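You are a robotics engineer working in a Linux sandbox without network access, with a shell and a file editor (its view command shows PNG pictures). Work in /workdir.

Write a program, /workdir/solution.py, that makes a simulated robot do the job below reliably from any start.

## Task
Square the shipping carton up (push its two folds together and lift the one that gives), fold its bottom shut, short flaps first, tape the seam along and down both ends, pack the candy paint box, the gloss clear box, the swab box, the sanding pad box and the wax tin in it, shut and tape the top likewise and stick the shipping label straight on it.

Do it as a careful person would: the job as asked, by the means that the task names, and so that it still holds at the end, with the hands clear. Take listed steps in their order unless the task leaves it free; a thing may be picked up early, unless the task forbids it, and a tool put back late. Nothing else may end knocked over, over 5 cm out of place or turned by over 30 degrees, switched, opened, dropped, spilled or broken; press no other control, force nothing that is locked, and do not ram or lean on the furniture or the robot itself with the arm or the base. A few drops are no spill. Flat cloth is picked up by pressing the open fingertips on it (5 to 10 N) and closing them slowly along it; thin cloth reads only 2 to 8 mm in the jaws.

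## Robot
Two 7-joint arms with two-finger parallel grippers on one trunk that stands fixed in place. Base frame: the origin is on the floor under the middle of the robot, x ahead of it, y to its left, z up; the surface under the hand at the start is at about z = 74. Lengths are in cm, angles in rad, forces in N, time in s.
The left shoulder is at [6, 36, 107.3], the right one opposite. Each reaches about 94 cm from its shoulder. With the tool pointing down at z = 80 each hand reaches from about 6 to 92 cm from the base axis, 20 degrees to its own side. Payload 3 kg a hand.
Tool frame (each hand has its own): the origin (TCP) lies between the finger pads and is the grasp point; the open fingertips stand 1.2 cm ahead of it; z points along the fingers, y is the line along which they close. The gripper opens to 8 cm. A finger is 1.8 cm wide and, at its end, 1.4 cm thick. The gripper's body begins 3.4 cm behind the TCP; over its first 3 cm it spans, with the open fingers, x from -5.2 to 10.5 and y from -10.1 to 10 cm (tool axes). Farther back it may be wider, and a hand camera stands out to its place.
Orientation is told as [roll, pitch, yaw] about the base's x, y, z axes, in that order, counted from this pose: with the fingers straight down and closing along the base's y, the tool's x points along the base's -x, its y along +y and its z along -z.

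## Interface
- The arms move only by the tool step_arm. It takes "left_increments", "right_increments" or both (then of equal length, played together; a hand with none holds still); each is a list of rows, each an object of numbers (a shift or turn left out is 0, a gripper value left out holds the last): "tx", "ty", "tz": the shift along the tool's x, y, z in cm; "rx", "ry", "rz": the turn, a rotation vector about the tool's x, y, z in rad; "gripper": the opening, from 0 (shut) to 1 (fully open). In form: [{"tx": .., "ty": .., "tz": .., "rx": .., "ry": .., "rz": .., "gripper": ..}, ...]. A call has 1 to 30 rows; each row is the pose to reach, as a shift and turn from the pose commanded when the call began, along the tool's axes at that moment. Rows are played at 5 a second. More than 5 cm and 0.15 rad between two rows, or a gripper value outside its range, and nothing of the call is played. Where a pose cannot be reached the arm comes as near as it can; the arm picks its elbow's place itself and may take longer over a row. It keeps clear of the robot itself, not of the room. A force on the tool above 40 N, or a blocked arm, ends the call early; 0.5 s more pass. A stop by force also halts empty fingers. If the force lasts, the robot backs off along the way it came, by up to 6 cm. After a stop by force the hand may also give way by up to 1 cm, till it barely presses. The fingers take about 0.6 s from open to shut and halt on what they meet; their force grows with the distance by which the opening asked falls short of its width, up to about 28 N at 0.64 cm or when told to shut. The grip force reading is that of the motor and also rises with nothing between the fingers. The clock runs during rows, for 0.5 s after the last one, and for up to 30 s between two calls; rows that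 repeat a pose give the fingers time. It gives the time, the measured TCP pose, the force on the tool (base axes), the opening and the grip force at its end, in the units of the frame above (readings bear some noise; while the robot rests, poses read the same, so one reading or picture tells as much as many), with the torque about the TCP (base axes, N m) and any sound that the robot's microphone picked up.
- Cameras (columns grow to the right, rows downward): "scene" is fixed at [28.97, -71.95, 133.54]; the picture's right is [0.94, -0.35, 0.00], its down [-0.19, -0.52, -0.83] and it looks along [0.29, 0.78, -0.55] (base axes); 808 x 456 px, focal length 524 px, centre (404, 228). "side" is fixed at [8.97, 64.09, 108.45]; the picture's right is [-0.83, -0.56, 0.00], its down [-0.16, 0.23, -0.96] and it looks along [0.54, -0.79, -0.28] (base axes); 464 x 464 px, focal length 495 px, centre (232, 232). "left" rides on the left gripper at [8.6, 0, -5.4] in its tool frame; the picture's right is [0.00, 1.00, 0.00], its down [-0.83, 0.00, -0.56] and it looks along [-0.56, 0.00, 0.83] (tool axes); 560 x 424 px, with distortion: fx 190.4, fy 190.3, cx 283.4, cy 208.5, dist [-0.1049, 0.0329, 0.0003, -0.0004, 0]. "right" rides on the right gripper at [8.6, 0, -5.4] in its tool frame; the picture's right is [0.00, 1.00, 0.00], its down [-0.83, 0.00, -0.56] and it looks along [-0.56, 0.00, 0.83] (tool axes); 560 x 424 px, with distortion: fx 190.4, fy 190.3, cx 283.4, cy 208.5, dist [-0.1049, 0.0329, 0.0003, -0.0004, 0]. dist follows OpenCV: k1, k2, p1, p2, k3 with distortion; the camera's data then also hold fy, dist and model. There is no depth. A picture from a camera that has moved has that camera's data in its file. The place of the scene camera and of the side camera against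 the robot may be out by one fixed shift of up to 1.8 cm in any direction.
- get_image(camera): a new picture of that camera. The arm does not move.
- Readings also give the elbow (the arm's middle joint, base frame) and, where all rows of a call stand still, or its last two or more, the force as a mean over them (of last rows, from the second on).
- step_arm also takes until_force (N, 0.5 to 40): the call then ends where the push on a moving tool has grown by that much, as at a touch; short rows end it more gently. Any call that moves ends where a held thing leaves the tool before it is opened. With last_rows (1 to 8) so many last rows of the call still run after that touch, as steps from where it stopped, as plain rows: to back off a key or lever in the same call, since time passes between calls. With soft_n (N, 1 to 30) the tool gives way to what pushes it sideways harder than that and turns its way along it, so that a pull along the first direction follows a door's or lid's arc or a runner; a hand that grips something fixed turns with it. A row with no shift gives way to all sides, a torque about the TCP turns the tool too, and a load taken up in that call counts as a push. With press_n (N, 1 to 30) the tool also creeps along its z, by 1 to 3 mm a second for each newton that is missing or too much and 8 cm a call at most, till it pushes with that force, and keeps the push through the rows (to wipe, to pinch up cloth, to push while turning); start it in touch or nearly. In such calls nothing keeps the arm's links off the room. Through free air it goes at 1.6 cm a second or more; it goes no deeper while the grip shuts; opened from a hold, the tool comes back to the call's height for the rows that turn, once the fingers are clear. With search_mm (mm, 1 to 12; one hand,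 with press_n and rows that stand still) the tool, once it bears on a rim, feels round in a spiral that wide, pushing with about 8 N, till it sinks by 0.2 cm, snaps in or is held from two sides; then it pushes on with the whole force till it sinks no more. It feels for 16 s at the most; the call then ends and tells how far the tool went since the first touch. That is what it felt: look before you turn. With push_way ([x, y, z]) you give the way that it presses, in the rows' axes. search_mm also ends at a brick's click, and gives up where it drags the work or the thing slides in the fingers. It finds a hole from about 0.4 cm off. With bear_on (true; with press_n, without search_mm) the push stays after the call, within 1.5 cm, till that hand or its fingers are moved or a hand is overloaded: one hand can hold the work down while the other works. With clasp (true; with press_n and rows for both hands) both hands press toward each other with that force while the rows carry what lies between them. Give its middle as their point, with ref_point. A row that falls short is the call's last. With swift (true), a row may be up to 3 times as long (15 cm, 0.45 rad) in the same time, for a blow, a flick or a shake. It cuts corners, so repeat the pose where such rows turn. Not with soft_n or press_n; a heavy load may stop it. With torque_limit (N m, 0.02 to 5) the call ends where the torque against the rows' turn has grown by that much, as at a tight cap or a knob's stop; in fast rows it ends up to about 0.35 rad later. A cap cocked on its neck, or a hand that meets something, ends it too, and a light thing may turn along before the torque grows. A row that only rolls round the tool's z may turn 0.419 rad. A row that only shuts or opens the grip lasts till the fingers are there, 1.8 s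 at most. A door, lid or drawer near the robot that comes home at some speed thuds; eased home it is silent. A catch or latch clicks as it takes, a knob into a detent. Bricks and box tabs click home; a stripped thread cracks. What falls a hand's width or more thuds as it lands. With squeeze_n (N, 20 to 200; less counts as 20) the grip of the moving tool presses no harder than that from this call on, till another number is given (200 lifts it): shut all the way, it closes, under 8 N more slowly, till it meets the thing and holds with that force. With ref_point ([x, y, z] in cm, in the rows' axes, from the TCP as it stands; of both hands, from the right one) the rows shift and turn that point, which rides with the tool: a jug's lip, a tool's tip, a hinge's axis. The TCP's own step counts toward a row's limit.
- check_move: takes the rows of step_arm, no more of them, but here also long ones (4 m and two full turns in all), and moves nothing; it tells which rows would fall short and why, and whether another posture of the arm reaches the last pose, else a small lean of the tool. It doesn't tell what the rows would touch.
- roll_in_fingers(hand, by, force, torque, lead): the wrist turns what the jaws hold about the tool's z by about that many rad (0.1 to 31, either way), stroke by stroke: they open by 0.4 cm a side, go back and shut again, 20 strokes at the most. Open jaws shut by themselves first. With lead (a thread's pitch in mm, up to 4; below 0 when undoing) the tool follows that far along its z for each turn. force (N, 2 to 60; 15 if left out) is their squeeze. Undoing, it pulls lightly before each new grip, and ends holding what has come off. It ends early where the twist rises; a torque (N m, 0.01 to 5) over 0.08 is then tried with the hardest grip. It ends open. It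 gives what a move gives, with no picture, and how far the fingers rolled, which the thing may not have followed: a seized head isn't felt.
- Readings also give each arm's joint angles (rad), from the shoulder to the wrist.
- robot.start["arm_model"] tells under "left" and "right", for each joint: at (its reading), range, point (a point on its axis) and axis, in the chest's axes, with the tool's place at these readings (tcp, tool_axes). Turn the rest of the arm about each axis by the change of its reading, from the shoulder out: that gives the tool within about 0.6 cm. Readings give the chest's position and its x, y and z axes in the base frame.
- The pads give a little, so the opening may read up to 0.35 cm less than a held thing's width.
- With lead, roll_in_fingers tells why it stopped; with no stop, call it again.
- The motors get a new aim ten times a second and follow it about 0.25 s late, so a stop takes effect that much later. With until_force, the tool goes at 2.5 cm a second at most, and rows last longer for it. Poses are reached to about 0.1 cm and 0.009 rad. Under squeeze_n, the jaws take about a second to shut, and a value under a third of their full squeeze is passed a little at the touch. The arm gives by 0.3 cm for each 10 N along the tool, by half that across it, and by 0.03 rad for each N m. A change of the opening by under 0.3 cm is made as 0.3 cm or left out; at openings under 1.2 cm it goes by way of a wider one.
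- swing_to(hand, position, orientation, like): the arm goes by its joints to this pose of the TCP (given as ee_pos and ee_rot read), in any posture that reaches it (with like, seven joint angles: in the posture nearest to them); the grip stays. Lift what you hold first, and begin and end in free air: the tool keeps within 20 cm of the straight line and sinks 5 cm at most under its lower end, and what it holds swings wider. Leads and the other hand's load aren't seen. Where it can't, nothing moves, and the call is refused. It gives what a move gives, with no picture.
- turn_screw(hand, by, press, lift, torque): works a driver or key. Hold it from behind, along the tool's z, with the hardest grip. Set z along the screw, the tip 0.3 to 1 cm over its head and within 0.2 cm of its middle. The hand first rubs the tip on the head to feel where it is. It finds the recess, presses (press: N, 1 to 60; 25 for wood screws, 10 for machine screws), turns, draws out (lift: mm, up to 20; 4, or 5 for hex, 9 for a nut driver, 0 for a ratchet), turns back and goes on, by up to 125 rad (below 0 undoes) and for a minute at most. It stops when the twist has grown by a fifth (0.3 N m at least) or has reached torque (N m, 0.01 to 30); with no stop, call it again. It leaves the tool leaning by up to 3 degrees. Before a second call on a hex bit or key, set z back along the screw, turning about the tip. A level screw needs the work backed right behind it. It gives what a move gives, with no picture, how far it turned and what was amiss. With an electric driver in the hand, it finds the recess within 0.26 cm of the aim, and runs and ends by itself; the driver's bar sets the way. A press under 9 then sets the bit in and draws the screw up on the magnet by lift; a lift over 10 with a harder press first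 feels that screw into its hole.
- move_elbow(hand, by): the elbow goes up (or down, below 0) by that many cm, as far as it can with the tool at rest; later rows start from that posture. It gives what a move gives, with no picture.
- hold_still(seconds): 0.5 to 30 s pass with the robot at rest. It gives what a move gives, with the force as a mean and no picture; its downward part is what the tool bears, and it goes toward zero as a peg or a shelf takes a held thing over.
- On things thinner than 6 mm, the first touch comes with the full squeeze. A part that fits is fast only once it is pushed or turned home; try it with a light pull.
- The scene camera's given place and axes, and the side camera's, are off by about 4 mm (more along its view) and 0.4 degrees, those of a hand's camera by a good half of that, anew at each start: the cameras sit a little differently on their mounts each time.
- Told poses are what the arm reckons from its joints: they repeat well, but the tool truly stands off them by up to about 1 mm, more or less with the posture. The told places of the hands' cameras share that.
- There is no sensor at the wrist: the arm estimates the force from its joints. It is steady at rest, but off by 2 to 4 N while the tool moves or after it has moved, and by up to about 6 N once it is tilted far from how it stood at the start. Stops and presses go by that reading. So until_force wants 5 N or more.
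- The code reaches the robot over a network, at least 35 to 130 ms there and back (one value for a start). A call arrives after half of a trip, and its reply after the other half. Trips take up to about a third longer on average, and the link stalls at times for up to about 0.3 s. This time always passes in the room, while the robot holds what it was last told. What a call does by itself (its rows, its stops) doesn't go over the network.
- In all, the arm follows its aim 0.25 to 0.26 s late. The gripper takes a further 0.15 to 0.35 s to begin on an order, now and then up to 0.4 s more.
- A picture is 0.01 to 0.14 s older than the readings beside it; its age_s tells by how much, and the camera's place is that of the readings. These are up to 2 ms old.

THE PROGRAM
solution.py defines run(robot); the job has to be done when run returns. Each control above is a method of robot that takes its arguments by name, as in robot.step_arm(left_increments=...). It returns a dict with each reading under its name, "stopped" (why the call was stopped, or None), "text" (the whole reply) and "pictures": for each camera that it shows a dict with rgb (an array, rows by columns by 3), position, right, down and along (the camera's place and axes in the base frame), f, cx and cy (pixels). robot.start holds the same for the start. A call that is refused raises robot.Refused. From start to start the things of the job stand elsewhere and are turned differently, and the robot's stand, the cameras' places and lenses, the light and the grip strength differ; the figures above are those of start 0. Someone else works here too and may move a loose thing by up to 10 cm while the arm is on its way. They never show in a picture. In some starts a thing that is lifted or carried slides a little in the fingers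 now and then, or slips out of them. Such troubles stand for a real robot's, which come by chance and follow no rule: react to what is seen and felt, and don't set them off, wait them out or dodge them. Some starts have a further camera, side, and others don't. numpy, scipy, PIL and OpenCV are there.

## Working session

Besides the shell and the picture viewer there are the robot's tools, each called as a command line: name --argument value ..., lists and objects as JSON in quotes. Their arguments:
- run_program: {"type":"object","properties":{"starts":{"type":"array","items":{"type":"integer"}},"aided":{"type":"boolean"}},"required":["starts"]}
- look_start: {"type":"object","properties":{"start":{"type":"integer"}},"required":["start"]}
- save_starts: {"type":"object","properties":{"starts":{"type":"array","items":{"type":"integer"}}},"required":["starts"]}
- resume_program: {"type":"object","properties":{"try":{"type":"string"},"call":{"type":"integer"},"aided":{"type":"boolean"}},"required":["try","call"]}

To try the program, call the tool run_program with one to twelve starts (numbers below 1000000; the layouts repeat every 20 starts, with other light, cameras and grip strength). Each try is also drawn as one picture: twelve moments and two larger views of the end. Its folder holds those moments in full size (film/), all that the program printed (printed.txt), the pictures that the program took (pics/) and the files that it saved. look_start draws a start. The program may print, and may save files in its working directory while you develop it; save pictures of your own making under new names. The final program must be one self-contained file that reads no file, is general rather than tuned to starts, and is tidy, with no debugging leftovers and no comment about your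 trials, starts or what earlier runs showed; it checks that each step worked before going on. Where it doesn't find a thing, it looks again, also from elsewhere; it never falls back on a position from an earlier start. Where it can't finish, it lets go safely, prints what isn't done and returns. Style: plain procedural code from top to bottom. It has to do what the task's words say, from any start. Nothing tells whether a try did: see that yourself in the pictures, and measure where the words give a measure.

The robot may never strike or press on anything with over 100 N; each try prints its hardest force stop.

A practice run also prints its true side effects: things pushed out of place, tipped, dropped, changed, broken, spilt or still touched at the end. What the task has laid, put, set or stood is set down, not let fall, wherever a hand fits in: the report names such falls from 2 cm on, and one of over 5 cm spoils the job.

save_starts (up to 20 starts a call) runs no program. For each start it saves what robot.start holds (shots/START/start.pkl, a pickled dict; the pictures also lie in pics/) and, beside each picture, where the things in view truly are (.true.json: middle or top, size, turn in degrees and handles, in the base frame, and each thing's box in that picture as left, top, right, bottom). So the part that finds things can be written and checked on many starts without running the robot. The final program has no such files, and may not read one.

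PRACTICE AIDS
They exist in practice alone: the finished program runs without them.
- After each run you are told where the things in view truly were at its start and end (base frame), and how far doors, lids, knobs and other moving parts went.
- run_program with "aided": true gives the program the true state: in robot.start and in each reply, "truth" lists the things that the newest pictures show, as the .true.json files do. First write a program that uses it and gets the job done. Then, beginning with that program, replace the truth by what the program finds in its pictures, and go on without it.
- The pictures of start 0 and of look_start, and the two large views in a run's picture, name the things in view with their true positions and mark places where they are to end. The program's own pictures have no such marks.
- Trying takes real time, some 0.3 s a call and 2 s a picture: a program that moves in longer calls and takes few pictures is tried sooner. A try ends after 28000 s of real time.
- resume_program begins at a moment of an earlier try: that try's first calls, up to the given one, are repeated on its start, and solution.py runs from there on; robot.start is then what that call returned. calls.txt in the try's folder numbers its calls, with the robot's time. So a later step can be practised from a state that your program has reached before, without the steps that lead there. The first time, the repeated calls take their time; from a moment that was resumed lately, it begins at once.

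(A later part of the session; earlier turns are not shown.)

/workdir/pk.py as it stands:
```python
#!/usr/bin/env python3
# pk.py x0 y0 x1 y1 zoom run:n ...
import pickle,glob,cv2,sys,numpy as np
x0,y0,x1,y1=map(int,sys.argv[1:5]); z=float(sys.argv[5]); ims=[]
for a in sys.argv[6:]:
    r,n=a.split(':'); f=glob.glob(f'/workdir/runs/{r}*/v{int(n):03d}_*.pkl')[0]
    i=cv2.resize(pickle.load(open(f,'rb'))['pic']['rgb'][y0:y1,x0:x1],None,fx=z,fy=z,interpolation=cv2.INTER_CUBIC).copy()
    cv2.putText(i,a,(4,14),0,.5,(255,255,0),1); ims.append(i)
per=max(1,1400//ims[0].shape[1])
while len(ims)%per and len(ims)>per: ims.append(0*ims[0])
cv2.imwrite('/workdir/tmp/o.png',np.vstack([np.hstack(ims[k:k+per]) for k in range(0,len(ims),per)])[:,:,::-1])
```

run_program --starts '[20,21,22,23,25,26,27,28]' --aided true

```text
start 20: the program ran to its end; ended at 1353 s after 635 calls; force stops 0; side effects: none; picture: runs/088_start20/film.png
truly, at the start (base frame, cm): shipping carton middle [53.0, -6.8, 74.2], turned -113.0 degrees; candy paint box middle [42.0, 25.0, 76.7], turned 0.0 degrees; shipping carton inside top [48.9, -5.0, 82.8], turned -113.0 degrees; gloss clear box middle [58.0, 24.9, 76.7], turned 0.0 degrees; swab box middle [40.4, 15.0, 75.9], turned 0.0 degrees; sanding pad box middle [51.7, 15.0, 76.3], turned 0.0 degrees; wax tin middle [62.1, 14.9, 76.1], turned -90.0 degrees; shipping label middle [68.5, -29.9, 81.5], turned -95.0 degrees; label feeder middle [71.1, -30.1, 77.7], turned -95.0 degrees; goods board middle [51.0, 19.5, 74.4], turned -90.0 degrees; shipping carton back top flap middle [54.9, -26.1, 75.2], turned to 0.0 degrees (shut 90.0, open 0.0); shipping carton back wall middle [46.3, -22.4, 75.2], turned to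 178.0 degrees (shut 90.0, open 0.0); shipping carton front top flap middle [61.7, -10.5, 74.2], turned to 0.0 degrees (shut 90.0, open 0.0); shipping carton left top flap middle [62.7, -7.1, 74.9], turned to 0.0 degrees (shut 90.0, open 0.0); red tape gun middle [49.5, -45.5, 76.9], turned 4.0 degrees; shipping carton left wall middle [54.4, -3.5, 74.9], turned to 2.0 degrees (shut 90.0, open 0.0)
truly, at the end (base frame, cm): shipping carton middle [58.7, -5.6, 79.2], turned -91.0 degrees; candy paint box middle [53.0, -3.4, 76.5], turned 0.0 degrees; shipping carton inside top [50.0, -5.5, 74.8], turned -91.0 degrees; gloss clear box middle [47.6, -7.8, 76.5], turned 0.0 degrees; swab box middle [54.4, -5.6, 79.5], turned 1.0 degrees; sanding pad box middle [45.5, -6.1, 79.9], turned -1.0 degrees; wax tin middle [53.3, -5.6, 81.9], turned -10.0 degrees; shipping label middle [46.3, -8.1, 84.5], turned 0.0 degrees; shipping carton right top flap middle [49.8, -13.5, 83.8], turned to 91.1 degrees (shut 90.0, open 0.0); shipping carton left top flap middle [50.2, 2.2, 83.9], turned to 89.9 degrees (shut 90.0, open 0.0); shipping carton back top flap middle [45.6, -5.8, 84.3], turned to 90.1 degrees (shut 90.0, open 0.0); shipping carton front top flap middle [54.4, -5.5, 84.3], turned to 90.2 degrees (shut 90.0, open 0.0); shipping carton right wall middle [49.8, -17.9, 79.2], turned to 88.5 degrees (shut 90.0, open 0.0); shipping carton left wall middle [50.1, 6.5, 79.2], turned to 88.5 degrees (shut 90.0, open 0.0); shipping carton back wall middle [41.3, -5.8, 79.2], turned to 91.5 degrees (shut 90.0, open 0.0); shipping carton right bottom flap middle [49.8, -13.5, 74.5], turned to 89.7 degrees (shut 90.0, open 0.0)
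truly, parts that move: shipping carton back top flap turns from 90 (shut) to 0 (open) degrees: 0 at the start, 0 to 90.3 on the way, 90.1 at the end; shipping carton back wall turns from 90 (shut) to 0 (open) degrees: 178 at the start, 45 to 178 on the way, 91.5 at the end; shipping carton front top flap turns from 90 (shut) to 0 (open) degrees: 0 at the start, -0.5 to 90.3 on the way, 90.2 at the end; shipping carton left top flap turns from 90 (shut) to 0 (open) degrees: 0 at the start, 0 to 145.5 on the way, 89.9 at the end; shipping carton left wall turns from 90 (shut) to 0 (open) degrees: 2 at the start, 2 to 135 on the way, 88.5 at the end; shipping carton right bottom flap turns from 90 (shut) to 0 (open) degrees: -0 at the start, -0 to 149.8 on the way, 89.7 at the end; shipping carton back bottom flap turns from 90 (shut) to 0 (open) degrees: 0 at the start, 0 to 90.3 on the way, 90 at the end; shipping carton left bottom flap turns from 90 (shut) to 0 (open) degrees: 0 at the start, 0 to 146.3 on the way, 89.7 at the end
The carton is packed, taped and labelled.

start 21: the program ran to its end; ended at 1359 s after 683 calls; force stops 1, the hardest at 40 N; side effects: none; picture: runs/088_start21/film.png
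truly, at the start (base frame, cm): shipping carton middle [43.8, -8.6, 74.2], turned -90.0 degrees; candy paint box middle [42.9, 25.0, 76.7], turned -1.0 degrees; shipping carton inside top [39.4, -8.6, 82.8], turned -90.0 degrees; gloss clear box middle [58.9, 24.6, 76.7], turned -1.0 degrees; swab box middle [41.1, 15.0, 75.9], turned -1.0 degrees; sanding pad box middle [52.4, 14.7, 76.3], turned -1.0 degrees; wax tin middle [62.8, 14.5, 76.1], turned -91.0 degrees; shipping label middle [71.5, -27.0, 81.5], turned -104.0 degrees; goods board middle [51.7, 19.3, 74.4], turned -91.0 degrees; shipping carton back top flap middle [53.2, -25.5, 75.2], turned to 0.0 degrees (shut 90.0, open 0.0); shipping carton back wall middle [43.8, -25.5, 75.2], turned to 178.0 degrees (shut 90.0, open 0.0); shipping carton right wall middle [43.8, -29.1, 74.5], turned to 2.0 degrees (shut 90.0, open 0.0); red tape gun middle [50.5, -44.3, 76.9], turned -1.0 degrees; carton leaflet middle [84.7, 3.7, 87.3], turned -91.0 degrees; label feeder middle [74.0, -27.6, 77.7], turned -104.0 degrees; shipping carton back bottom flap middle [34.4, -25.5, 75.2], turned to 0.0 degrees (shut 90.0, open 0.0)
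truly, at the end (base frame, cm): shipping carton middle [58.8, -5.5, 79.2], turned -90.0 degrees; candy paint box middle [52.8, -3.0, 76.5], turned 0.0 degrees; shipping carton inside top [50.2, -5.4, 74.8], turned -90.0 degrees; gloss clear box middle [48.1, -7.5, 76.4], turned 0.0 degrees; swab box middle [54.2, -5.2, 79.5], turned 0.0 degrees; sanding pad box middle [45.8, -5.8, 79.9], turned -1.0 degrees; wax tin middle [53.5, -5.2, 81.9], turned 48.0 degrees; shipping label middle [46.1, -8.0, 84.5], turned 1.0 degrees; shipping carton right top flap middle [50.1, -13.4, 83.9], turned to 90.3 degrees (shut 90.0, open 0.0); shipping carton left top flap middle [50.2, 2.4, 83.9], turned to 89.9 degrees (shut 90.0, open 0.0); shipping carton back top flap middle [45.8, -5.6, 84.3], turned to 90.1 degrees (shut 90.0, open 0.0); shipping carton front top flap middle [54.5, -5.5, 84.3], turned to 90.2 degrees (shut 90.0, open 0.0); shipping carton right wall middle [50.0, -17.7, 79.2], turned to 89.3 degrees (shut 90.0, open 0.0); shipping carton left wall middle [50.2, 6.7, 79.2], turned to 89.3 degrees (shut 90.0, open 0.0); shipping carton back wall middle [41.5, -5.5, 79.2], turned to 90.7 degrees (shut 90.0, open 0.0); shipping carton left bottom flap middle [50.2, 2.4, 74.5], turned to 89.7 degrees (shut 90.0, open 0.0)
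truly, parts that move: shipping carton back top flap turns from 90 (shut) to 0 (open) degrees: 0 at the start, -0.1 to 90.3 on the way, 90.1 at the end; shipping carton back wall turns from 90 (shut) to 0 (open) degrees: 178 at the start, 45 to 178 on the way, 90.7 at the end; shipping carton right wall turns from 90 (shut) to 0 (open) degrees: 2 at the start, 2 to 135 on the way, 89.3 at the end; shipping carton back bottom flap turns from 90 (shut) to 0 (open) degrees: 0 at the start, 0 to 90.3 on the way, 90 at the end; shipping carton right bottom flap turns from 90 (shut) to 0 (open) degrees: -0 at the start, -0 to 149.9 on the way, 89.7 at the end; shipping carton left bottom flap turns from 90 (shut) to 0 (open) degrees: 0 at the start, 0 to 151.5 on the way, 89.7 at the end; shipping carton left wall turns from 90 (shut) to 0 (open) degrees: 2 at the start, 2 to 135 on the way, 89.3 at the end; shipping carton front bottom flap turns from 90 (shut) to 0 (open) degrees: 0 at the start, 0 to 90.4 on the way, 90 at the end
Trouble while trying to pack the wax tin: the wax tin is not between the fingers
The carton is packed, taped and labelled.

start 22: the program ran to its end; ended at 1311 s after 646 calls; force stops 0; side effects: none; picture: runs/088_start22/film.png
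truly, at the start (base frame, cm): shipping carton middle [45.4, -9.1, 74.2], turned -97.0 degrees; candy paint box middle [43.2, 26.9, 76.7], turned -11.0 degrees; shipping carton inside top [41.0, -8.6, 82.8], turned -97.0 degrees; gloss clear box middle [58.9, 23.8, 76.7], turned -11.0 degrees; swab box middle [39.8, 17.4, 75.9], turned -11.0 degrees; sanding pad box middle [50.9, 15.2, 76.3], turned -11.0 degrees; wax tin middle [61.1, 13.2, 76.1], turned -101.0 degrees; shipping label middle [69.0, -29.7, 81.5], turned -84.0 degrees; goods board middle [51.0, 19.8, 74.4], turned -101.0 degrees; shipping carton back top flap middle [52.7, -27.1, 75.2], turned to 0.0 degrees (shut 90.0, open 0.0); shipping carton back wall middle [43.4, -26.0, 75.2], turned to 178.0 degrees (shut 90.0, open 0.0); shipping carton right wall middle [43.0, -29.5, 74.5], turned to 2.0 degrees (shut 90.0, open 0.0); shipping carton front top flap middle [54.7, -10.2, 74.2], turned to 0.0 degrees (shut 90.0, open 0.0); shipping carton back bottom flap middle [34.1, -24.8, 75.2], turned to 0.0 degrees (shut 90.0, open 0.0); shipping carton left top flap middle [54.8, -6.7, 74.9], turned to 0.0 degrees (shut 90.0, open 0.0); shipping carton right bottom flap middle [34.0, -28.4, 74.5], turned to -0.0 degrees (shut 90.0, open 0.0)
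truly, at the end (base frame, cm): shipping carton middle [58.7, -5.6, 79.2], turned -90.0 degrees; candy paint box middle [53.0, -3.1, 76.5], turned 0.0 degrees; shipping carton inside top [50.0, -5.6, 74.8], turned -90.0 degrees; gloss clear box middle [47.5, -7.6, 76.4], turned 0.0 degrees; swab box middle [54.4, -5.3, 79.5], turned 0.0 degrees; sanding pad box middle [45.3, -5.7, 79.9], turned -3.0 degrees; wax tin middle [53.4, -5.4, 81.9], turned -21.0 degrees; shipping label middle [45.8, -8.0, 84.5], turned 0.0 degrees; shipping carton right top flap middle [49.9, -13.5, 83.9], turned to 90.0 degrees (shut 90.0, open 0.0); shipping carton left top flap middle [50.0, 2.2, 83.8], turned to 91.4 degrees (shut 90.0, open 0.0); shipping carton back top flap middle [45.6, -5.7, 84.3], turned to 90.2 degrees (shut 90.0, open 0.0); shipping carton front top flap middle [54.4, -5.6, 84.3], turned to 90.2 degrees (shut 90.0, open 0.0); shipping carton right wall middle [50.0, -17.8, 79.2], turned to 89.3 degrees (shut 90.0, open 0.0); shipping carton left wall middle [50.0, 6.5, 79.2], turned to 89.3 degrees (shut 90.0, open 0.0); shipping carton back wall middle [41.3, -5.7, 79.2], turned to 90.7 degrees (shut 90.0, open 0.0); shipping carton right bottom flap middle [49.9, -13.5, 74.5], turned to 89.7 degrees (shut 90.0, open 0.0)
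truly, parts that move: shipping carton back top flap turns from 90 (shut) to 0 (open) degrees: 0 at the start, -0.8 to 90.4 on the way, 90.2 at the end; shipping carton back wall turns from 90 (shut) to 0 (open) degrees: 178 at the start, 45 to 178 on the way, 90.7 at the end; shipping carton right wall turns from 90 (shut) to 0 (open) degrees: 2 at the start, 2 to 135 on the way, 89.3 at the end; shipping carton front top flap turns from 90 (shut) to 0 (open) degrees: 0 at the start, 0 to 90.4 on the way, 90.2 at the end; shipping carton back bottom flap turns from 90 (shut) to 0 (open) degrees: 0 at the start, 0 to 90.3 on the way, 90 at the end; shipping carton left top flap turns from 90 (shut) to 0 (open) degrees: 0 at the start, 0 to 150.1 on the way, 91.4 at the end; shipping carton right bottom flap turns from 90 (shut) to 0 (open) degrees: -0 at the start, -0 to 148.4 on the way, 89.7 at the end; shipping carton left bottom flap turns from 90 (shut) to 0 (open) degrees: 0 at the start, 0 to 150.2 on the way, 89.7 at the end
The carton is packed, taped and labelled.

start 23: the program ran to its end; ended at 891 s after 433 calls; force stops 8, the hardest at 40 N; side effects: none; picture: runs/088_start23/film.png
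truly, at the start (base frame, cm): shipping carton middle [46.2, -11.1, 74.2], turned -90.0 degrees; candy paint box middle [38.7, 23.3, 76.7], turned 7.0 degrees; shipping carton inside top [41.8, -11.1, 82.8], turned -90.0 degrees; gloss clear box middle [54.6, 25.4, 76.7], turned 7.0 degrees; swab box middle [38.5, 13.2, 75.9], turned 7.0 degrees; sanding pad box middle [49.7, 14.7, 76.3], turned 7.0 degrees; wax tin middle [60.0, 16.0, 76.1], turned -83.0 degrees; shipping label middle [67.9, -29.1, 81.5], turned -97.0 degrees; shipping carton back top flap middle [55.8, -28.0, 75.2], turned to 0.0 degrees (shut 90.0, open 0.0); label feeder middle [70.5, -29.4, 77.7], turned -97.0 degrees; shipping carton back wall middle [46.4, -28.1, 75.2], turned to 178.0 degrees (shut 90.0, open 0.0); shipping carton right wall middle [46.4, -31.6, 74.5], turned to 2.0 degrees (shut 90.0, open 0.0); shipping carton front top flap middle [55.6, -11.0, 74.2], turned to 0.0 degrees (shut 90.0, open 0.0); goods board middle [48.3, 19.0, 74.4], turned -83.0 degrees; shipping carton left top flap middle [55.2, -7.5, 74.9], turned to 0.0 degrees (shut 90.0, open 0.0); red tape gun middle [50.7, -47.6, 76.9], turned 4.0 degrees
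truly, at the end (base frame, cm): shipping carton middle [42.9, -11.4, 87.6], turned -78.0 degrees; candy paint box middle [38.7, 23.3, 76.7], turned 7.0 degrees; shipping carton inside top [51.4, -9.6, 92.1], turned -78.0 degrees; gloss clear box middle [54.6, 25.4, 76.7], turned 7.0 degrees; swab box middle [38.5, 13.2, 75.9], turned 7.0 degrees; sanding pad box middle [49.7, 14.7, 76.3], turned 7.0 degrees; wax tin middle [60.0, 16.0, 76.1], turned -83.0 degrees; shipping label middle [68.0, -29.1, 81.5], turned -97.0 degrees; shipping carton right wall middle [54.0, -21.7, 87.6], turned to 88.9 degrees (shut 90.0, open 0.0); red tape gun middle [50.9, -47.4, 76.9], turned 4.0 degrees; shipping carton right bottom flap middle [53.2, -17.5, 92.1], turned to 92.5 degrees (shut 90.0, open 0.0); shipping carton right top flap middle [54.0, -21.7, 78.7], turned to -0.0 degrees (shut 90.0, open 0.0); goods board middle [48.3, 19.0, 74.4], turned -83.0 degrees; shipping carton front bottom flap middle [47.2, -10.5, 92.7], turned to 90.4 degrees (shut 90.0, open 0.0); shipping carton back bottom flap middle [55.8, -9.0, 92.7], turned to 90.4 degrees (shut 90.0, open 0.0); shipping carton left wall middle [48.9, 2.1, 87.6], turned to 88.9 degrees (shut 90.0, open 0.0)
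truly, parts that move: shipping carton back top flap turns from 90 (shut) to 0 (open) degrees: 0 at the start, 0 to 2.4 on the way, 2.1 at the end; shipping carton back wall turns from 90 (shut) to 0 (open) degrees: 178 at the start, 45 to 178 on the way, 91.1 at the end; shipping carton right wall turns from 90 (shut) to 0 (open) degrees: 2 at the start, 2 to 135 on the way, 88.9 at the end; shipping carton front top flap turns from 90 (shut) to 0 (open) degrees: 0 at the start, 0 to 0.9 on the way, 0.2 at the end; shipping carton left top flap turns from 90 (shut) to 0 (open) degrees: 0 at the start, 0 to 0 on the way, 0 at the end; shipping carton right bottom flap turns from 90 (shut) to 0 (open) degrees: -0 at the start, -0 to 151.4 on the way, 92.5 at the end; shipping carton back bottom flap turns from 90 (shut) to 0 (open) degrees: 0 at the start, 0 to 90.4 on the way, 90.4 at the end; shipping carton left bottom flap turns from 90 (shut) to 0 (open) degrees: 0 at the start, 0 to 157.2 on the way, 95.5 at the end
Trouble while trying to turn the carton over: a move ended early: stopped in row 3 (right hand): the force on the tool passed its limit at 40 N (the readings are from after the stop); the commanded pose is now the measured one
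Trouble while trying to turn the carton over: a move ended early: stopped in row 3 (right hand): the force on the tool passed its limit at 40 N (the readings are from after the stop); the commanded pose is now the measured one
Trouble while trying to turn the carton over: a move ended early: stopped in row 3 (right hand): the force on the tool passed its limit at 40 N (the readings are from after the stop); the commanded pose is now the measured one
Trouble while trying to turn the carton over: a move ended early: stopped in row 3 (right hand): the force on the tool passed its limit at 40 N (the readings are from after the stop); the commanded pose is now the measured one
Trouble while trying to turn the carton over: a move ended early: stopped in row 3 (right hand): the force on the tool passed its limit at 40 N (the readings are from after the stop); the commanded pose is now the measured one
Trouble while trying to turn the carton over: a move ended early: stopped in row 3 (right hand): the force on the tool passed its limit at 40 N (the readings are from after the stop); the commanded pose is now the measured one
Trouble while trying to turn the carton over: a move ended early: stopped in row 3 (right hand): the force on the tool passed its limit at 40 N (the readings are from after the stop); the commanded pose is now the measured one
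Trouble while trying to turn the carton over: a move ended early: stopped in row 3 (right hand): the force on the tool passed its limit at 40 N (the readings are from after the stop); the commanded pose is now the measured one
Not done: turn the carton over; pack the candy paint box; pack the gloss clear box; pack the swab box; pack the sanding pad box; pack the wax tin; fold the top shut; tape the top; stick the label on.

start 25: the program ran to its end; ended at 1343 s after 644 calls; force stops 0; side effects: none; picture: runs/088_start25/film.png
truly, at the start (base frame, cm): shipping carton middle [47.5, -3.6, 74.2], turned -87.0 degrees; candy paint box middle [42.6, 25.0, 76.7], turned 0.0 degrees; shipping carton inside top [43.0, -3.8, 82.8], turned -87.0 degrees; gloss clear box middle [58.6, 25.2, 76.7], turned 0.0 degrees; swab box middle [41.2, 15.0, 75.9], turned 0.0 degrees; sanding pad box middle [52.5, 15.1, 76.3], turned 0.0 degrees; wax tin middle [62.9, 15.2, 76.1], turned -90.0 degrees; shipping label middle [69.6, -28.5, 81.5], turned -98.0 degrees; shipping carton back top flap middle [57.8, -20.0, 75.2], turned to 0.0 degrees (shut 90.0, open 0.0); shipping carton right top flap middle [57.6, -23.6, 74.5], turned to -0.0 degrees (shut 90.0, open 0.0); shipping carton back wall middle [48.4, -20.6, 75.2], turned to 178.0 degrees (shut 90.0, open 0.0); label feeder middle [72.2, -28.8, 77.7], turned -98.0 degrees; goods board middle [51.6, 19.6, 74.4], turned -90.0 degrees; shipping carton right wall middle [48.6, -24.1, 74.5], turned to 2.0 degrees (shut 90.0, open 0.0); shipping carton front top flap middle [56.8, -3.1, 74.2], turned to 0.0 degrees (shut 90.0, open 0.0); shipping carton left top flap middle [56.3, 0.4, 74.9], turned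 to 0.0 degrees (shut 90.0, open 0.0)
truly, at the end (base frame, cm): shipping carton middle [58.8, -5.5, 79.2], turned -90.0 degrees; candy paint box middle [52.7, -3.1, 76.5], turned 0.0 degrees; shipping carton inside top [50.1, -5.5, 74.8], turned -90.0 degrees; gloss clear box middle [48.3, -7.5, 76.4], turned 0.0 degrees; swab box middle [54.0, -5.1, 79.5], turned 0.0 degrees; sanding pad box middle [45.8, -5.8, 79.9], turned -1.0 degrees; wax tin middle [53.0, -5.3, 81.9], turned -8.0 degrees; shipping label middle [45.6, -7.9, 84.5], turned 0.0 degrees; shipping carton right top flap middle [50.1, -13.4, 83.9], turned to 90.0 degrees (shut 90.0, open 0.0); shipping carton left top flap middle [50.2, 2.3, 83.8], turned to 90.9 degrees (shut 90.0, open 0.0); shipping carton back top flap middle [45.8, -5.7, 84.3], turned to 90.1 degrees (shut 90.0, open 0.0); shipping carton front top flap middle [54.5, -5.5, 84.3], turned to 90.2 degrees (shut 90.0, open 0.0); shipping carton right wall middle [50.1, -17.8, 79.2], turned to 89.3 degrees (shut 90.0, open 0.0); shipping carton left wall middle [50.1, 6.6, 79.2], turned to 89.3 degrees (shut 90.0, open 0.0); shipping carton back wall middle [41.4, -5.7, 79.2], turned to 90.7 degrees (shut 90.0, open 0.0); shipping carton right bottom flap middle [50.1, -13.4, 74.5], turned to 89.7 degrees (shut 90.0, open 0.0)
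truly, parts that move: shipping carton back top flap turns from 90 (shut) to 0 (open) degrees: 0 at the start, 0 to 90.4 on the way, 90.1 at the end; shipping carton right top flap turns from 90 (shut) to 0 (open) degrees: -0 at the start, -0 to 148.5 on the way, 90 at the end; shipping carton back wall turns from 90 (shut) to 0 (open) degrees: 178 at the start, 45 to 178 on the way, 90.7 at the end; shipping carton right wall turns from 90 (shut) to 0 (open) degrees: 2 at the start, 2 to 135 on the way, 89.3 at the end; shipping carton front top flap turns from 90 (shut) to 0 (open) degrees: 0 at the start, 0 to 90.3 on the way, 90.2 at the end; shipping carton left top flap turns from 90 (shut) to 0 (open) degrees: 0 at the start, 0 to 149.8 on the way, 90.9 at the end; shipping carton right bottom flap turns from 90 (shut) to 0 (open) degrees: -0 at the start, -0 to 144.1 on the way, 89.7 at the end; shipping carton back bottom flap turns from 90 (shut) to 0 (open) degrees: 0 at the start, 0 to 90.4 on the way, 90 at the end
The carton is packed, taped and labelled.

start 26: the program ran to its end; ended at 1428 s after 679 calls; force stops 0; side effects: none; picture: runs/088_start26/film.png
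truly, at the start (base frame, cm): shipping carton middle [46.6, -7.7, 74.2], turned -93.0 degrees; candy paint box middle [41.4, 23.6, 76.7], turned 3.0 degrees; shipping carton inside top [42.2, -7.5, 82.8], turned -93.0 degrees; gloss clear box middle [57.4, 24.4, 76.7], turned 3.0 degrees; swab box middle [40.4, 13.6, 75.9], turned 3.0 degrees; sanding pad box middle [51.7, 14.1, 76.3], turned 3.0 degrees; wax tin middle [62.1, 14.6, 76.1], turned -87.0 degrees; shipping label middle [68.8, -28.1, 81.5], turned -102.0 degrees; goods board middle [50.7, 18.5, 74.4], turned -87.0 degrees; shipping carton back top flap middle [55.2, -25.1, 75.2], turned to 0.0 degrees (shut 90.0, open 0.0); label feeder middle [71.3, -28.6, 77.7], turned -102.0 degrees; shipping carton right top flap middle [54.7, -28.6, 74.5], turned to -0.0 degrees (shut 90.0, open 0.0); shipping carton back wall middle [45.9, -24.7, 75.2], turned to 178.0 degrees (shut 90.0, open 0.0); shipping carton right wall middle [45.7, -28.2, 74.5], turned to 2.0 degrees (shut 90.0, open 0.0); shipping carton left wall middle [46.8, -4.2, 74.9], turned to 2.0 degrees (shut 90.0, open 0.0); shipping carton front top flap middle [56.0, -8.1, 74.2], turned to 0.0 degrees (shut 90.0, open 0.0)
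truly, at the end (base frame, cm): shipping carton middle [58.8, -5.6, 79.2], turned -90.0 degrees; candy paint box middle [52.8, -3.1, 76.5], turned 1.0 degrees; shipping carton inside top [50.1, -5.6, 74.8], turned -90.0 degrees; gloss clear box middle [48.2, -7.6, 76.4], turned 1.0 degrees; swab box middle [54.3, -5.2, 79.5], turned 1.0 degrees; sanding pad box middle [45.6, -5.8, 79.9], turned -1.0 degrees; wax tin middle [52.9, -5.2, 81.9], turned -7.0 degrees; shipping label middle [45.9, -8.1, 84.5], turned 0.0 degrees; shipping carton right top flap middle [50.0, -13.6, 83.9], turned to 90.0 degrees (shut 90.0, open 0.0); shipping carton left top flap middle [50.1, 2.2, 83.9], turned to 90.6 degrees (shut 90.0, open 0.0); shipping carton back top flap middle [45.7, -5.8, 84.3], turned to 90.1 degrees (shut 90.0, open 0.0); shipping carton front top flap middle [54.4, -5.6, 84.3], turned to 90.2 degrees (shut 90.0, open 0.0); shipping carton right wall middle [50.1, -17.9, 79.2], turned to 89.2 degrees (shut 90.0, open 0.0); shipping carton left wall middle [50.0, 6.5, 79.2], turned to 89.2 degrees (shut 90.0, open 0.0); shipping carton back wall middle [41.4, -5.8, 79.2], turned to 90.8 degrees (shut 90.0, open 0.0); shipping carton right bottom flap middle [50.0, -13.6, 74.5], turned to 89.7 degrees (shut 90.0, open 0.0)
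truly, parts that move: shipping carton back top flap turns from 90 (shut) to 0 (open) degrees: 0 at the start, 0 to 90.3 on the way, 90.1 at the end; shipping carton right top flap turns from 90 (shut) to 0 (open) degrees: -0 at the start, -0 to 147.2 on the way, 90 at the end; shipping carton back wall turns from 90 (shut) to 0 (open) degrees: 178 at the start, 45.1 to 178 on the way, 90.8 at the end; shipping carton right wall turns from 90 (shut) to 0 (open) degrees: 2 at the start, 2 to 134.9 on the way, 89.2 at the end; shipping carton left wall turns from 90 (shut) to 0 (open) degrees: 2 at the start, 2 to 134.9 on the way, 89.2 at the end; shipping carton front top flap turns from 90 (shut) to 0 (open) degrees: 0 at the start, 0 to 90.3 on the way, 90.2 at the end; shipping carton left top flap turns from 90 (shut) to 0 (open) degrees: 0 at the start, 0 to 148.9 on the way, 90.6 at the end; shipping carton right bottom flap turns from 90 (shut) to 0 (open) degrees: -0 at the start, -0 to 148.6 on the way, 89.7 at the end
Trouble while trying to pack the candy paint box: a move ended early: stopped in row 5 (left hand): the force on the tool changed by as much as was asked; the commanded pose now lies on the row's line, as far along as the tool got
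The carton is packed, taped and labelled.

start 27: the program ran to its end; ended at 1322 s after 635 calls; force stops 0; side effects: none; picture: runs/088_start27/film.png
truly, at the start (base frame, cm): shipping carton middle [47.8, -11.1, 74.2], turned -78.0 degrees; candy paint box middle [38.3, 24.1, 76.7], turned 3.0 degrees; shipping carton inside top [43.4, -12.0, 82.8], turned -78.0 degrees; gloss clear box middle [54.3, 25.0, 76.7], turned 3.0 degrees; swab box middle [37.4, 14.1, 75.9], turned 3.0 degrees; sanding pad box middle [48.7, 14.7, 76.3], turned 3.0 degrees; wax tin middle [59.0, 15.3, 76.1], turned -87.0 degrees; shipping label middle [68.6, -29.7, 81.5], turned -75.0 degrees; goods board middle [47.6, 19.1, 74.4], turned -87.0 degrees; label feeder middle [71.1, -29.0, 77.7], turned -75.0 degrees; shipping carton back top flap middle [60.5, -25.7, 75.2], turned to 0.0 degrees (shut 90.0, open 0.0); shipping carton right top flap middle [60.9, -29.2, 74.5], turned to -0.0 degrees (shut 90.0, open 0.0); shipping carton back wall middle [51.3, -27.7, 75.2], turned to 178.0 degrees (shut 90.0, open 0.0); shipping carton left top flap middle [55.8, -5.7, 74.9], turned to 0.0 degrees (shut 90.0, open 0.0); shipping carton right wall middle [52.1, -31.1, 74.5], turned to 2.0 degrees (shut 90.0, open 0.0); shipping carton left wall middle [47.0, -7.6, 74.9], turned to 2.0 degrees (shut 90.0, open 0.0)
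truly, at the end (base frame, cm): shipping carton middle [58.8, -5.5, 79.2], turned -91.0 degrees; candy paint box middle [53.1, -3.1, 76.5], turned 0.0 degrees; shipping carton inside top [50.1, -5.3, 74.8], turned -91.0 degrees; gloss clear box middle [47.6, -7.5, 76.4], turned 0.0 degrees; swab box middle [54.3, -5.0, 79.5], turned -2.0 degrees; sanding pad box middle [45.3, -5.7, 79.9], turned -2.0 degrees; wax tin middle [53.0, -5.3, 81.9], turned -8.0 degrees; shipping label middle [45.8, -8.1, 84.5], turned 0.0 degrees; shipping carton right top flap middle [49.9, -13.3, 83.9], turned to 89.9 degrees (shut 90.0, open 0.0); shipping carton left top flap middle [50.3, 2.4, 83.9], turned to 89.9 degrees (shut 90.0, open 0.0); shipping carton back top flap middle [45.7, -5.5, 84.3], turned to 90.1 degrees (shut 90.0, open 0.0); shipping carton front top flap middle [54.5, -5.4, 84.3], turned to 90.2 degrees (shut 90.0, open 0.0); shipping carton right wall middle [49.9, -17.6, 79.2], turned to 88.9 degrees (shut 90.0, open 0.0); shipping carton left wall middle [50.3, 6.7, 79.2], turned to 88.9 degrees (shut 90.0, open 0.0); shipping carton back wall middle [41.4, -5.5, 79.2], turned to 91.1 degrees (shut 90.0, open 0.0); shipping carton right bottom flap middle [49.9, -13.3, 74.5], turned to 89.7 degrees (shut 90.0, open 0.0)
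truly, parts that move: shipping carton back top flap turns from 90 (shut) to 0 (open) degrees: 0 at the start, 0 to 90.3 on the way, 90.1 at the end; shipping carton right top flap turns from 90 (shut) to 0 (open) degrees: -0 at the start, -0.1 to 146.7 on the way, 89.9 at the end; shipping carton back wall turns from 90 (shut) to 0 (open) degrees: 178 at the start, 45 to 178 on the way, 91.1 at the end; shipping carton left top flap turns from 90 (shut) to 0 (open) degrees: 0 at the start, 0 to 146.4 on the way, 89.9 at the end; shipping carton right wall turns from 90 (shut) to 0 (open) degrees: 2 at the start, 2 to 135 on the way, 88.9 at the end; shipping carton left wall turns from 90 (shut) to 0 (open) degrees: 2 at the start, 2 to 135 on the way, 88.9 at the end; shipping carton front top flap turns from 90 (shut) to 0 (open) degrees: 0 at the start, 0 to 90.3 on the way, 90.2 at the end; shipping carton right bottom flap turns from 90 (shut) to 0 (open) degrees: -0 at the start, -0 to 144.1 on the way, 89.7 at the end
The carton is packed, taped and labelled.

start 28: the program ran to its end; ended at 1373 s after 664 calls; force stops 1, the hardest at 40 N; side effects: none; picture: runs/088_start28/film.png
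truly, at the start (base frame, cm): shipping carton middle [43.8, -7.2, 74.2], turned -95.0 degrees; candy paint box middle [42.5, 24.7, 76.7], turned 1.0 degrees; shipping carton inside top [39.4, -6.8, 82.8], turned -95.0 degrees; gloss clear box middle [58.5, 24.8, 76.7], turned 1.0 degrees; swab box middle [41.1, 14.6, 75.9], turned 1.0 degrees; sanding pad box middle [52.4, 14.8, 76.3], turned 1.0 degrees; wax tin middle [62.8, 14.9, 76.1], turned -89.0 degrees; shipping label middle [71.5, -27.8, 81.5], turned -78.0 degrees; label feeder middle [74.0, -27.3, 77.7], turned -78.0 degrees; goods board middle [51.5, 19.2, 74.4], turned -89.0 degrees; shipping carton back top flap middle [51.6, -25.0, 75.2], turned to 0.0 degrees (shut 90.0, open 0.0); shipping carton right top flap middle [50.9, -28.5, 74.5], turned to -0.0 degrees (shut 90.0, open 0.0); red tape gun middle [50.0, -45.2, 76.9], turned 11.0 degrees; shipping carton back wall middle [42.2, -24.1, 75.2], turned to 178.0 degrees (shut 90.0, open 0.0); shipping carton right wall middle [41.9, -27.7, 74.5], turned to 2.0 degrees (shut 90.0, open 0.0); shipping carton front top flap middle [53.1, -8.1, 74.2], turned to 0.0 degrees (shut 90.0, open 0.0)
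truly, at the end (base frame, cm): shipping carton middle [58.8, -5.6, 79.2], turned -91.0 degrees; candy paint box middle [53.0, -3.2, 76.5], turned -1.0 degrees; shipping carton inside top [50.2, -5.4, 74.8], turned -91.0 degrees; gloss clear box middle [47.9, -7.4, 76.4], turned -1.0 degrees; swab box middle [54.0, -5.2, 79.5], turned -2.0 degrees; sanding pad box middle [45.7, -5.6, 79.9], turned -1.0 degrees; wax tin middle [53.1, -5.3, 81.9], turned -11.0 degrees; shipping label middle [46.0, -7.9, 84.5], turned 0.0 degrees; shipping carton right top flap middle [49.9, -13.4, 83.9], turned to 89.9 degrees (shut 90.0, open 0.0); shipping carton left top flap middle [50.4, 2.3, 83.9], turned to 89.9 degrees (shut 90.0, open 0.0); shipping carton back top flap middle [45.8, -5.7, 84.3], turned to 90.0 degrees (shut 90.0, open 0.0); shipping carton front top flap middle [54.5, -5.5, 84.3], turned to 90.2 degrees (shut 90.0, open 0.0); shipping carton right wall middle [49.9, -17.8, 79.2], turned to 88.7 degrees (shut 90.0, open 0.0); shipping carton left wall middle [50.4, 6.6, 79.2], turned to 88.7 degrees (shut 90.0, open 0.0); shipping carton back wall middle [41.5, -5.6, 79.2], turned to 91.3 degrees (shut 90.0, open 0.0); shipping carton right bottom flap middle [49.9, -13.4, 74.5], turned to 89.7 degrees (shut 90.0, open 0.0)
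truly, parts that move: shipping carton back top flap turns from 90 (shut) to 0 (open) degrees: 0 at the start, 0 to 90.3 on the way, 90 at the end; shipping carton right top flap turns from 90 (shut) to 0 (open) degrees: -0 at the start, -0 to 145.6 on the way, 89.9 at the end; shipping carton back wall turns from 90 (shut) to 0 (open) degrees: 178 at the start, 45 to 178 on the way, 91.3 at the end; shipping carton right wall turns from 90 (shut) to 0 (open) degrees: 2 at the start, 2 to 135 on the way, 88.7 at the end; shipping carton front top flap turns from 90 (shut) to 0 (open) degrees: 0 at the start, 0 to 90.3 on the way, 90.2 at the end; shipping carton right bottom flap turns from 90 (shut) to 0 (open) degrees: -0 at the start, -0 to 147.4 on the way, 89.7 at the end; shipping carton back bottom flap turns from 90 (shut) to 0 (open) degrees: 0 at the start, 0 to 90.3 on the way, 90 at the end; shipping carton left bottom flap turns from 90 (shut) to 0 (open) degrees: 0 at the start, 0 to 152.9 on the way, 89.7 at the end
Trouble while trying to turn the carton over: a move ended early: stopped in row 1 (right hand): the force on the tool passed its limit at 40 N (the readings are from after the stop); the commanded pose is now the measured one
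The carton is packed, taped and labelled.
```

```bash
cd /workdir; W=150 ./sum.py 8
```

```text
== 088_start20
[square carton up 0.0] v6 the carton 40 [44.8,-23.3,-0.3] q .27 .34 .42 .30 .25 .30 .28 .23 err [-0.1,1.4,-0.3] [38.8] bB=0 bT=0 lB=0 lT=0 rB=0 rT=-0
[tape bottom 371.4] hub [-0.62,0.16] 0.49 2.18 [-0.7,0.5,0.1]
[stick label on 1184.7] in fingers [5.81,0.5,-0.52] 0.65
  label end [-3.7,-2.4,0.0] yaw -0.1 tilt 0 z [84.5,84.5]
  ## end 1346.4
  > The carton is packed, taped and labelled.
== 088_start21
[stand it on its top flaps 165.5] v14 the carton standing [51.4,-11.2,10.0] q .25 .43 err [0.4,-1.4,0.1] [83.7] bB=0 fB=0 lB=0 rB=-0 rT=-0
[tape bottom 358.2] hover [0.03,-1.16,0.12] 0.5
  tape shows [0.07,0.09,0.11,0.14,0.15,0.17,0.18,0.44,0.08] [0.2,0.22,0.3,0.44,0.53,0.62,0.72,0.6,0.14]
[pack wax tin 799.7] !! stopped in row 12 (left hand): touch
  !! stopped in row 14 (left hand): touch
  EXC grip < pack < attempt Trouble('the wax tin is not between the fingers')
[tape top 1027.3] hub [-0.62,0.22] 0.59 2.2 [-0.5,-0.0,-0.1]
[stick label on 1203.7] !! stopped in row 2 (right hand): the force on the tool passed its limit at 40 N (the readings are from after the stop)
  label end [-4.0,-2.5,0.0] yaw 0.8 tilt 0 z [84.5,84.5]
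  ## end 1352.8
  > The carton is packed, taped and labelled.
== 088_start22
[square carton up 0.0] v6 the carton 40 [44.4,-23.9,-0.5] q .25 .33 .44 .32 .24 .30 .24 .25 err [0.0,1.4,-0.5] [39.4] bB=0 bT=0 lB=0 lT=0 rB=0
[pack gloss clear box 662.7] !! stopped in row 12 (left hand): touch
[stick label on 1153.3] label end [-4.2,-2.3,0.0] yaw -0.2 tilt 0 z [84.5,84.5]
  ## end 1303.0
  > The carton is packed, taped and labelled.
== 088_start23
[square carton up 0.0] v6 the carton 40 [44.6,-23.8,0.2] q .25 .28 .35 .28 .24 .28 .22 .23 err [0.5,1.4,0.2] [39.0] bB=0 bT=0 lB=0 lT=0 rB=0
[fold bottom shut 229.8] hover [0.31,-1.28,0.71] 0.31
  hover [0.22,-1.09,0.71] 0.39
[tape bottom 361.8] hover [0.09,-1.44,0.47] 0.46
[turn carton over 546.0] v40 the carton standing [51.8,-9.5,11.1] q .29 .29 err [0.4,0.3,-1.0] [88.9] bB=90 fB=90 lB=96 lT=0 rB=92
  !! stopped in row 3 (right hand): the force on the tool passed its limit at 40 N (the readings are from after the stop)
  EXC follow < clasp < carry < turn_over  passed its limit at 40 N (the readings are from after the stop); the commanded pose is now the measured one')
[turn carton over 589.2] v42 the carton standing [51.8,-9.5,11.2] q .30 .28 err [0.4,0.3,-0.9] [88.9] bB=90 fB=90 lB=96 lT=0 rB=92
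  !! stopped in row 3 (right hand): the force on the tool passed its limit at 40 N (the readings are from after the stop)
  EXC follow < clasp < carry < turn_over  passed its limit at 40 N (the readings are from after the stop); the commanded pose is now the measured one')
[turn carton over 631.6] v44 the carton standing [51.8,-9.5,11.4] q .30 .28 err [0.4,0.3,-0.7] [88.9] bB=90 fB=90 lB=96 lT=0 rB=92
  !! stopped in row 3 (right hand): the force on the tool passed its limit at 40 N (the readings are from after the stop)
  EXC follow < clasp < carry < turn_over  passed its limit at 40 N (the readings are from after the stop); the commanded pose is now the measured one')
[turn carton over 675.3] v46 the carton standing [51.8,-9.5,11.2] q .30 .28 err [0.3,0.3,-0.9] [88.9] bB=90 fB=90 lB=96 lT=0 rB=92
  !! stopped in row 3 (right hand): the force on the tool passed its limit at 40 N (the readings are from after the stop)
  EXC follow < clasp < carry < turn_over  passed its limit at 40 N (the readings are from after the stop); the commanded pose is now the measured one')
[turn carton over 718.6] v48 the carton standing [51.8,-9.5,11.4] q .30 .28 err [0.4,0.3,-0.7] [88.9] bB=90 fB=90 lB=96 lT=0 rB=92
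  !! stopped in row 3 (right hand): the force on the tool passed its limit at 40 N (the readings are from after the stop)
  EXC follow < clasp < carry < turn_over  passed its limit at 40 N (the readings are from after the stop); the commanded pose is now the measured one')
[turn carton over 760.6] v50 the carton standing [51.8,-9.4,11.3] q .30 .28 err [0.4,0.4,-0.8] [88.9] bB=90 fB=90 lB=96 lT=0 rB=92
  !! stopped in row 3 (right hand): the force on the tool passed its limit at 40 N (the readings are from after the stop)
  EXC follow < clasp < carry < turn_over  passed its limit at 40 N (the readings are from after the stop); the commanded pose is now the measured one')
[turn carton over 803.9] v52 the carton standing [51.8,-9.5,11.3] q .30 .28 err [0.4,0.3,-0.8] [88.9] bB=90 fB=90 lB=96 lT=0 rB=92
  !! stopped in row 3 (right hand): the force on the tool passed its limit at 40 N (the readings are from after the stop)
  EXC follow < clasp < carry < turn_over  passed its limit at 40 N (the readings are from after the stop); the commanded pose is now the measured one')
[turn carton over 848.0] v54 the carton standing [51.8,-9.5,11.3] q .30 .28 err [0.4,0.3,-0.8] [88.9] bB=90 fB=90 lB=96 lT=0 rB=92
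  !! stopped in row 3 (right hand): the force on the tool passed its limit at 40 N (the readings are from after the stop)
  EXC follow < clasp < carry < turn_over  passed its limit at 40 N (the readings are from after the stop); the commanded pose is now the measured one')
  ## end 891.3
  > Not done: turn the carton over; pack the candy paint box; pack the gloss clear box; pack the swab bo
== 088_start25
[tape bottom 367.5] hover [0.28,-1.47,1.07] 0.55
  tape shows [0.09,0.12,0.15,0.16,0.16,0.17,0.18,0.24,0.09] [0.22,0.25,0.32,0.45,0.54,0.62,0.7,0.67,0.16]
[pack gloss clear box 683.2] !! stopped in row 12 (left hand): touch
[stick label on 1179.5] label end [-4.4,-2.3,0.0] yaw -0.2 tilt 0 z [84.5,84.5]
  ## end 1336.9
  > The carton is packed, taped and labelled.
== 088_start26
[tape bottom 368.0] hover [0.03,-1.12,0.0] 0.59
  tape shows [0.11,0.14,0.16,0.18,0.17,0.18,0.19,0.38,0.11] [0.23,0.26,0.32,0.46,0.55,0.63,0.75,0.72,0.19]
[pack candy paint box 633.5] !! stopped in row 5 (left hand): touch
  !! stopped in row 10 (left hand): touch
  !! stopped in row 11 (left hand): touch
  EXC follow < move < grip < pack changed by as much as was asked; the commanded pose now lies on the row's line,as far along as the tool got")
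[pack gloss clear box 763.3] !! stopped in row 12 (left hand): touch
[stick label on 1263.5] in fingers [5.84,-0.12,-1.83] 0.63
  label end [-4.1,-2.4,0.0] yaw -0.3 tilt 0 z [84.5,84.5]
  ## end 1421.5
  > The carton is packed, taped and labelled.
== 088_start27
[stick label on 1164.6] label end [-4.2,-2.6,0.0] yaw 0.0 tilt 0 z [84.5,84.5]
  ## end 1314.0
  > The carton is packed, taped and labelled.
== 088_start28
[square carton up 0.0] v6 the carton 40 [44.5,-23.6,-0.1] q .28 .34 .44 .28 .23 .26 .28 .20 err [-0.0,1.5,-0.1] [39.1] bB=0 bT=0 lB=0 lT=0 rB=0
[tape bottom 361.6] hub [-0.81,0.5] 0.58 2.2 [-0.5,0.0,-0.0]
  tape shows [0.12,0.15,0.17,0.19,0.19,0.19,0.2,0.37,0.13] [0.23,0.26,0.34,0.45,0.54,0.63,0.69,0.63,0.12]
[turn carton over 552.0] !! stopped in row 1 (right hand): the force on the tool passed its limit at 40 N (the readings are from after the stop)
  EXC follow < clasp < carry < carry_to  passed its limit at 40 N (the readings are from after the stop); the commanded pose is now the measured one')
[stick label on 1211.2] label end [-4.0,-2.4,0.0] yaw -0.1 tilt 0 z [84.5,84.5]
  ## end 1366.8
  > The carton is packed, taped and labelled.
```

```bash
cd /workdir; awk '/## stand/,/## turn the carton over 589/' runs/088_start23/log.txt | cut -c1-260; echo; awk '/## turn/,/## pack the candy/' runs/088_start28/log.txt | cut -c1-330; ./pk.py 150 60 410 300 1.7 088_start23:39 088_start23:40 088_start23:29
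```

```text
## stand it on its top flaps 171.0 call  
 v10 the carton lying [44.7,-18.8,-0.8] q .34 .28 err [0.4,-0.4,-0.5] [90.2] bB=0 bT=0 lB=0 rB=0 rT=-0
clasp 11.95 9.25
down L[-0.4,9.9,1.7] R[1.2,-6.0,1.1]
 v12 the carton (0, 0) [51.3,-10.4,9.5] q .35 .32 .23 .23 .25 .22 err [0.5,-0.4,-1.1] [82.6] bB=0 fB=0 lB=0 rB=0 rT=-0
bias [-0.28, 0.3, 0.38]
 v14 the carton standing [51.3,-10.4,9.5] q .22 .35 err [0.5,-0.4,-1.1] [82.6] bB=0 fB=0 lB=0 lT=0 rB=0
## fold the bottom shut 229.8 call  
 v16 the carton (0, 0) [51.3,-10.4,9.5] q .35 .31 .23 .22 .25 err [0.5,-0.4,-1.1] [82.6] bB=0 fB=0 lB=0 lT=0 rB=0
 hover [0.31, -1.28, 0.71] 0.31
short L[1.0,-0.4,6.3] R[0.3,5.0,5.7]
 v20 the carton (90, 0) [51.2,-9.2,9.3] q .30 .35 .28 .23 .28 err [0.4,0.5,-1.1] [89.0] bB=0 fB=0 lB=85 lT=0 rB=92
 hover [0.22, -1.09, 0.71] 0.39
short L[1.8,-2.9,4.6] R[0.9,2.5,2.9]
 v24 the carton (90, 0) [51.1,-8.8,9.4] q .30 .36 .27 .23 .29 err [0.3,0.6,-1.2] [88.8] bB=0 fB=0 lB=96 rB=92 rT=-0
long L[-6.2,-1.2,9.9] R[6.3,-1.1,11.3]
 v26 the carton (90, 50) [51.3,-8.9,9.5] q .22 .24 .25 .36 .34 err [0.2,0.4,-1.1] [88.9] bB=49 fB=49 lB=96 rB=92 rT=-0
## tape the bottom 361.8 call  
 v28 the carton (90, 50) [51.3,-8.9,9.5] q .22 .24 .26 .36 .34 err [0.2,0.4,-1.1] [88.9] bB=49 fB=49 lB=96 rB=92 rT=-0
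 hover [0.09, -1.44, 0.47] 0.46
held L[2.0,1.0,14.9] R[-0.6,1.5,0.0]
 v30 the tape gun ('hub up', 0) [42.5,-50.1,3.9] q .40 .71 .40 .16 .13 .29 .22 .24 .23 
 v31 the tape gun near [41.6,-49.9,4.0] q .90 err [0.1,0.1,0.0]
hub [0.31, -0.12] 0.92 2.19 [-0.1, 0.0, -0.0]
hub [0.34, -0.12] 0.91 2.19 [-0.1, 0.1, -0.0]
hub [0.12, -0.22] 0.75 2.19 [-0.2, 0.0, -0.1]
 roll [0.1, -13.7, -1.0] 10.1 [-0.0, -8.0, -5.0]  [-0.2, 0.2, 0.0] q2:0.32
 roll [-0.1, -2.6, 1.1] 11.2 [-1.0, -2.0, 11.0]  [-0.1, -0.0, -0.1] q4:0.39
 roll [0.0, 0.8, 1.1] 10.2 [-2.0, 1.0, 14.0]  [-0.1, -0.0, -0.0] q4:0.47
 roll [-0.1, 4.2, 1.0] 13.2 [-0.0, -1.0, 10.0]  [-0.1, -0.0, -0.0] q7:0.55
 roll [-0.2, 7.6, 1.0] 17.2 [-1.0, 0.0, 9.0]  [-0.1, 0.0, -0.0] q7:0.68
 roll [-0.2, 11.5, 0.9] 17.2 [-0.0, 1.0, 6.0]  [-0.1, 0.0, -0.0] q3:0.83
 roll [-0.1, 12.2, -4.8] 12.6 [0.0, 9.0, 0.0]  [-0.1, 0.0, -0.0] q3:0.62
SNAP heard: snap ['roll_on((14.6, -4.6, -36), (14.6, -4.65, -36), *pressing(-al'] [0.3, 13.9, -4.8] L[1.7,-1.9,17.8] R[0.9,5.5,-0.7]
 roll [0.0, 12.6, -4.8] 9.3 [2.0, 5.0, -1.0] snap [-0.1, -0.0, -0.1] q7:0.70
hub [0.88, -0.22] 0.79 2.19 [-0.1, 0.1, -0.2]
!! stopped in row 18 (right hand): the force on the tool changed by as much as was asked; the commanded pose now lies on the row's line, as far along as the tool got []
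 v36 the tape gun ('hub up', 0) [42.6,-49.9,4.1] q .40 .71 .40 .16 .14 .23 .22 .24 .24 err [0.9,-0.1,0.1]
 v38 the carton (90, 90) [51.8,-9.3,11.3] q .23 .29 .31 .30 .37 err [0.4,0.5,-0.8] [88.9] bB=90 fB=90 lB=96 lT=0 rB=92
tape shows [0.13, 0.15, 0.17, 0.18, 0.19, 0.19, 0.2, 0.22, 0.15] [0.22, 0.24, 0.33, 0.44, 0.53, 0.62, 0.7, 0.53, 0.4]
## turn the carton over 546.0 call  
 v40 the carton standing [51.8,-9.5,11.1] q .29 .29 err [0.4,0.3,-1.0] [88.9] bB=90 fB=90 lB=96 lT=0 rB=92
tape shows [0.11, 0.13, 0.15, 0.17, 0.17, 0.18, 0.19, 0.29, 0.12] [0.23, 0.24, 0.32, 0.44, 0.53, 0.62, 0.68, 0.56, 0.51]
!! stopped in row 3 (right hand): the force on the tool passed its limit at 40 N (the readings are from after the stop); the commanded pose is now the measured one []
EXC follow:raise Trouble('a move ended early: ' + (stop or 'o < clasp:follow([clasp_poses(middle, frame, 14.5)], grip=3. < carry:half = clasp(*start) < turn_over:carry(start, (at_height(place, TABLE + CARD + SHOR Trouble('a move ended early: stopped in row 3 (
    573.2 left [48.68, 6.9, 90.21] [0.26, 0.43, -0.05, 2.36, 1.7, 1.5, 1.75] w3.6 right [55.24, -25.22, 90.36] [0.08, 0.72, -0.28, 1.83, 1.12, 1.98, 1.84] w3.6 L[3.5,-1.1,0.4] R[2.9,1.5,0.5] 
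## turn the carton over 589.2 call  

## turn the carton over 552.0 call  
 v40 the carton standing [51.3,-10.8,11.3] q .38 .38 err [0.2,-0.3,-0.8] [88.7] bB=90 fB=90 lB=93 lT=0 rB=91
tape shows [0.1, 0.12, 0.15, 0.16, 0.17, 0.18, 0.19, 0.38, 0.11] [0.23, 0.26, 0.34, 0.45, 0.55, 0.63, 0.72, 0.63, 0.13]
clasp 12.05 8.07
down L[-3.9,7.4,8.0] R[0.4,-8.7,3.0]
!! stopped in row 1 (right hand): the force on the tool passed its limit at 40 N (the readings are from after the stop); the commanded pose is now the measured one []
EXC follow:raise Trouble('a move ended early: ' + (stop or 'o < clasp:follow([clasp_poses(middle, frame, 14.5)], grip=3. < carry:half = clasp(*start) < carry_to:carry(start, goal, height) Trouble('a move ended early: stopped in row 1 (right hand): the force on the tool passed its limit at 40 N (the readings are from after the st
    595.2 left [48.24, 4.95, 88.13] [0.29, 0.55, -0.06, 2.21, 1.54, 1.56, 1.78] w3.61 right [48.17, -26.73, 88.28] [0.1, 0.59, -0.35, 2.19, 1.19, 1.86, 1.68] w3.59 L[-0.7,0.5,4.5] R[0.2,-0.2,2.3] 
## turn the carton over 611.8 call  
 v42 the carton lying [45.0,-11.0,-0.2] q .31 .47 err [0.2,-0.0,0.0] [88.7] bB=90 bT=1 lB=91 rB=90 rT=-0
clasp 12.05 8.25
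down L[-2.9,7.7,4.7] R[0.0,-8.0,2.7]
 v44 the carton (0, 0) [51.2,-10.1,9.3] q .40 .37 .24 .27 .30 .26 err [0.1,-0.1,-0.4] [88.8] bT=1 fT=1 lT=0 rB=90 rT=-0
bias [-0.18, 0.23, 0.55]
 v46 the carton standing [51.2,-10.1,9.3] q .40 .36 err [0.1,-0.1,-0.4] [88.8] bT=1 fT=1 lT=0 rB=90 rT=-0
tape shows [0.0, 0.1, 0.05, 0.04, 0.05, 0.08, 0.12, 0.0, 0.0] [0.06, 0.1, 0.12, 0.09, 0.01, -0.02, 0.01, 0.01, -0.0]
## pack the candy paint box 665.4 call  
```

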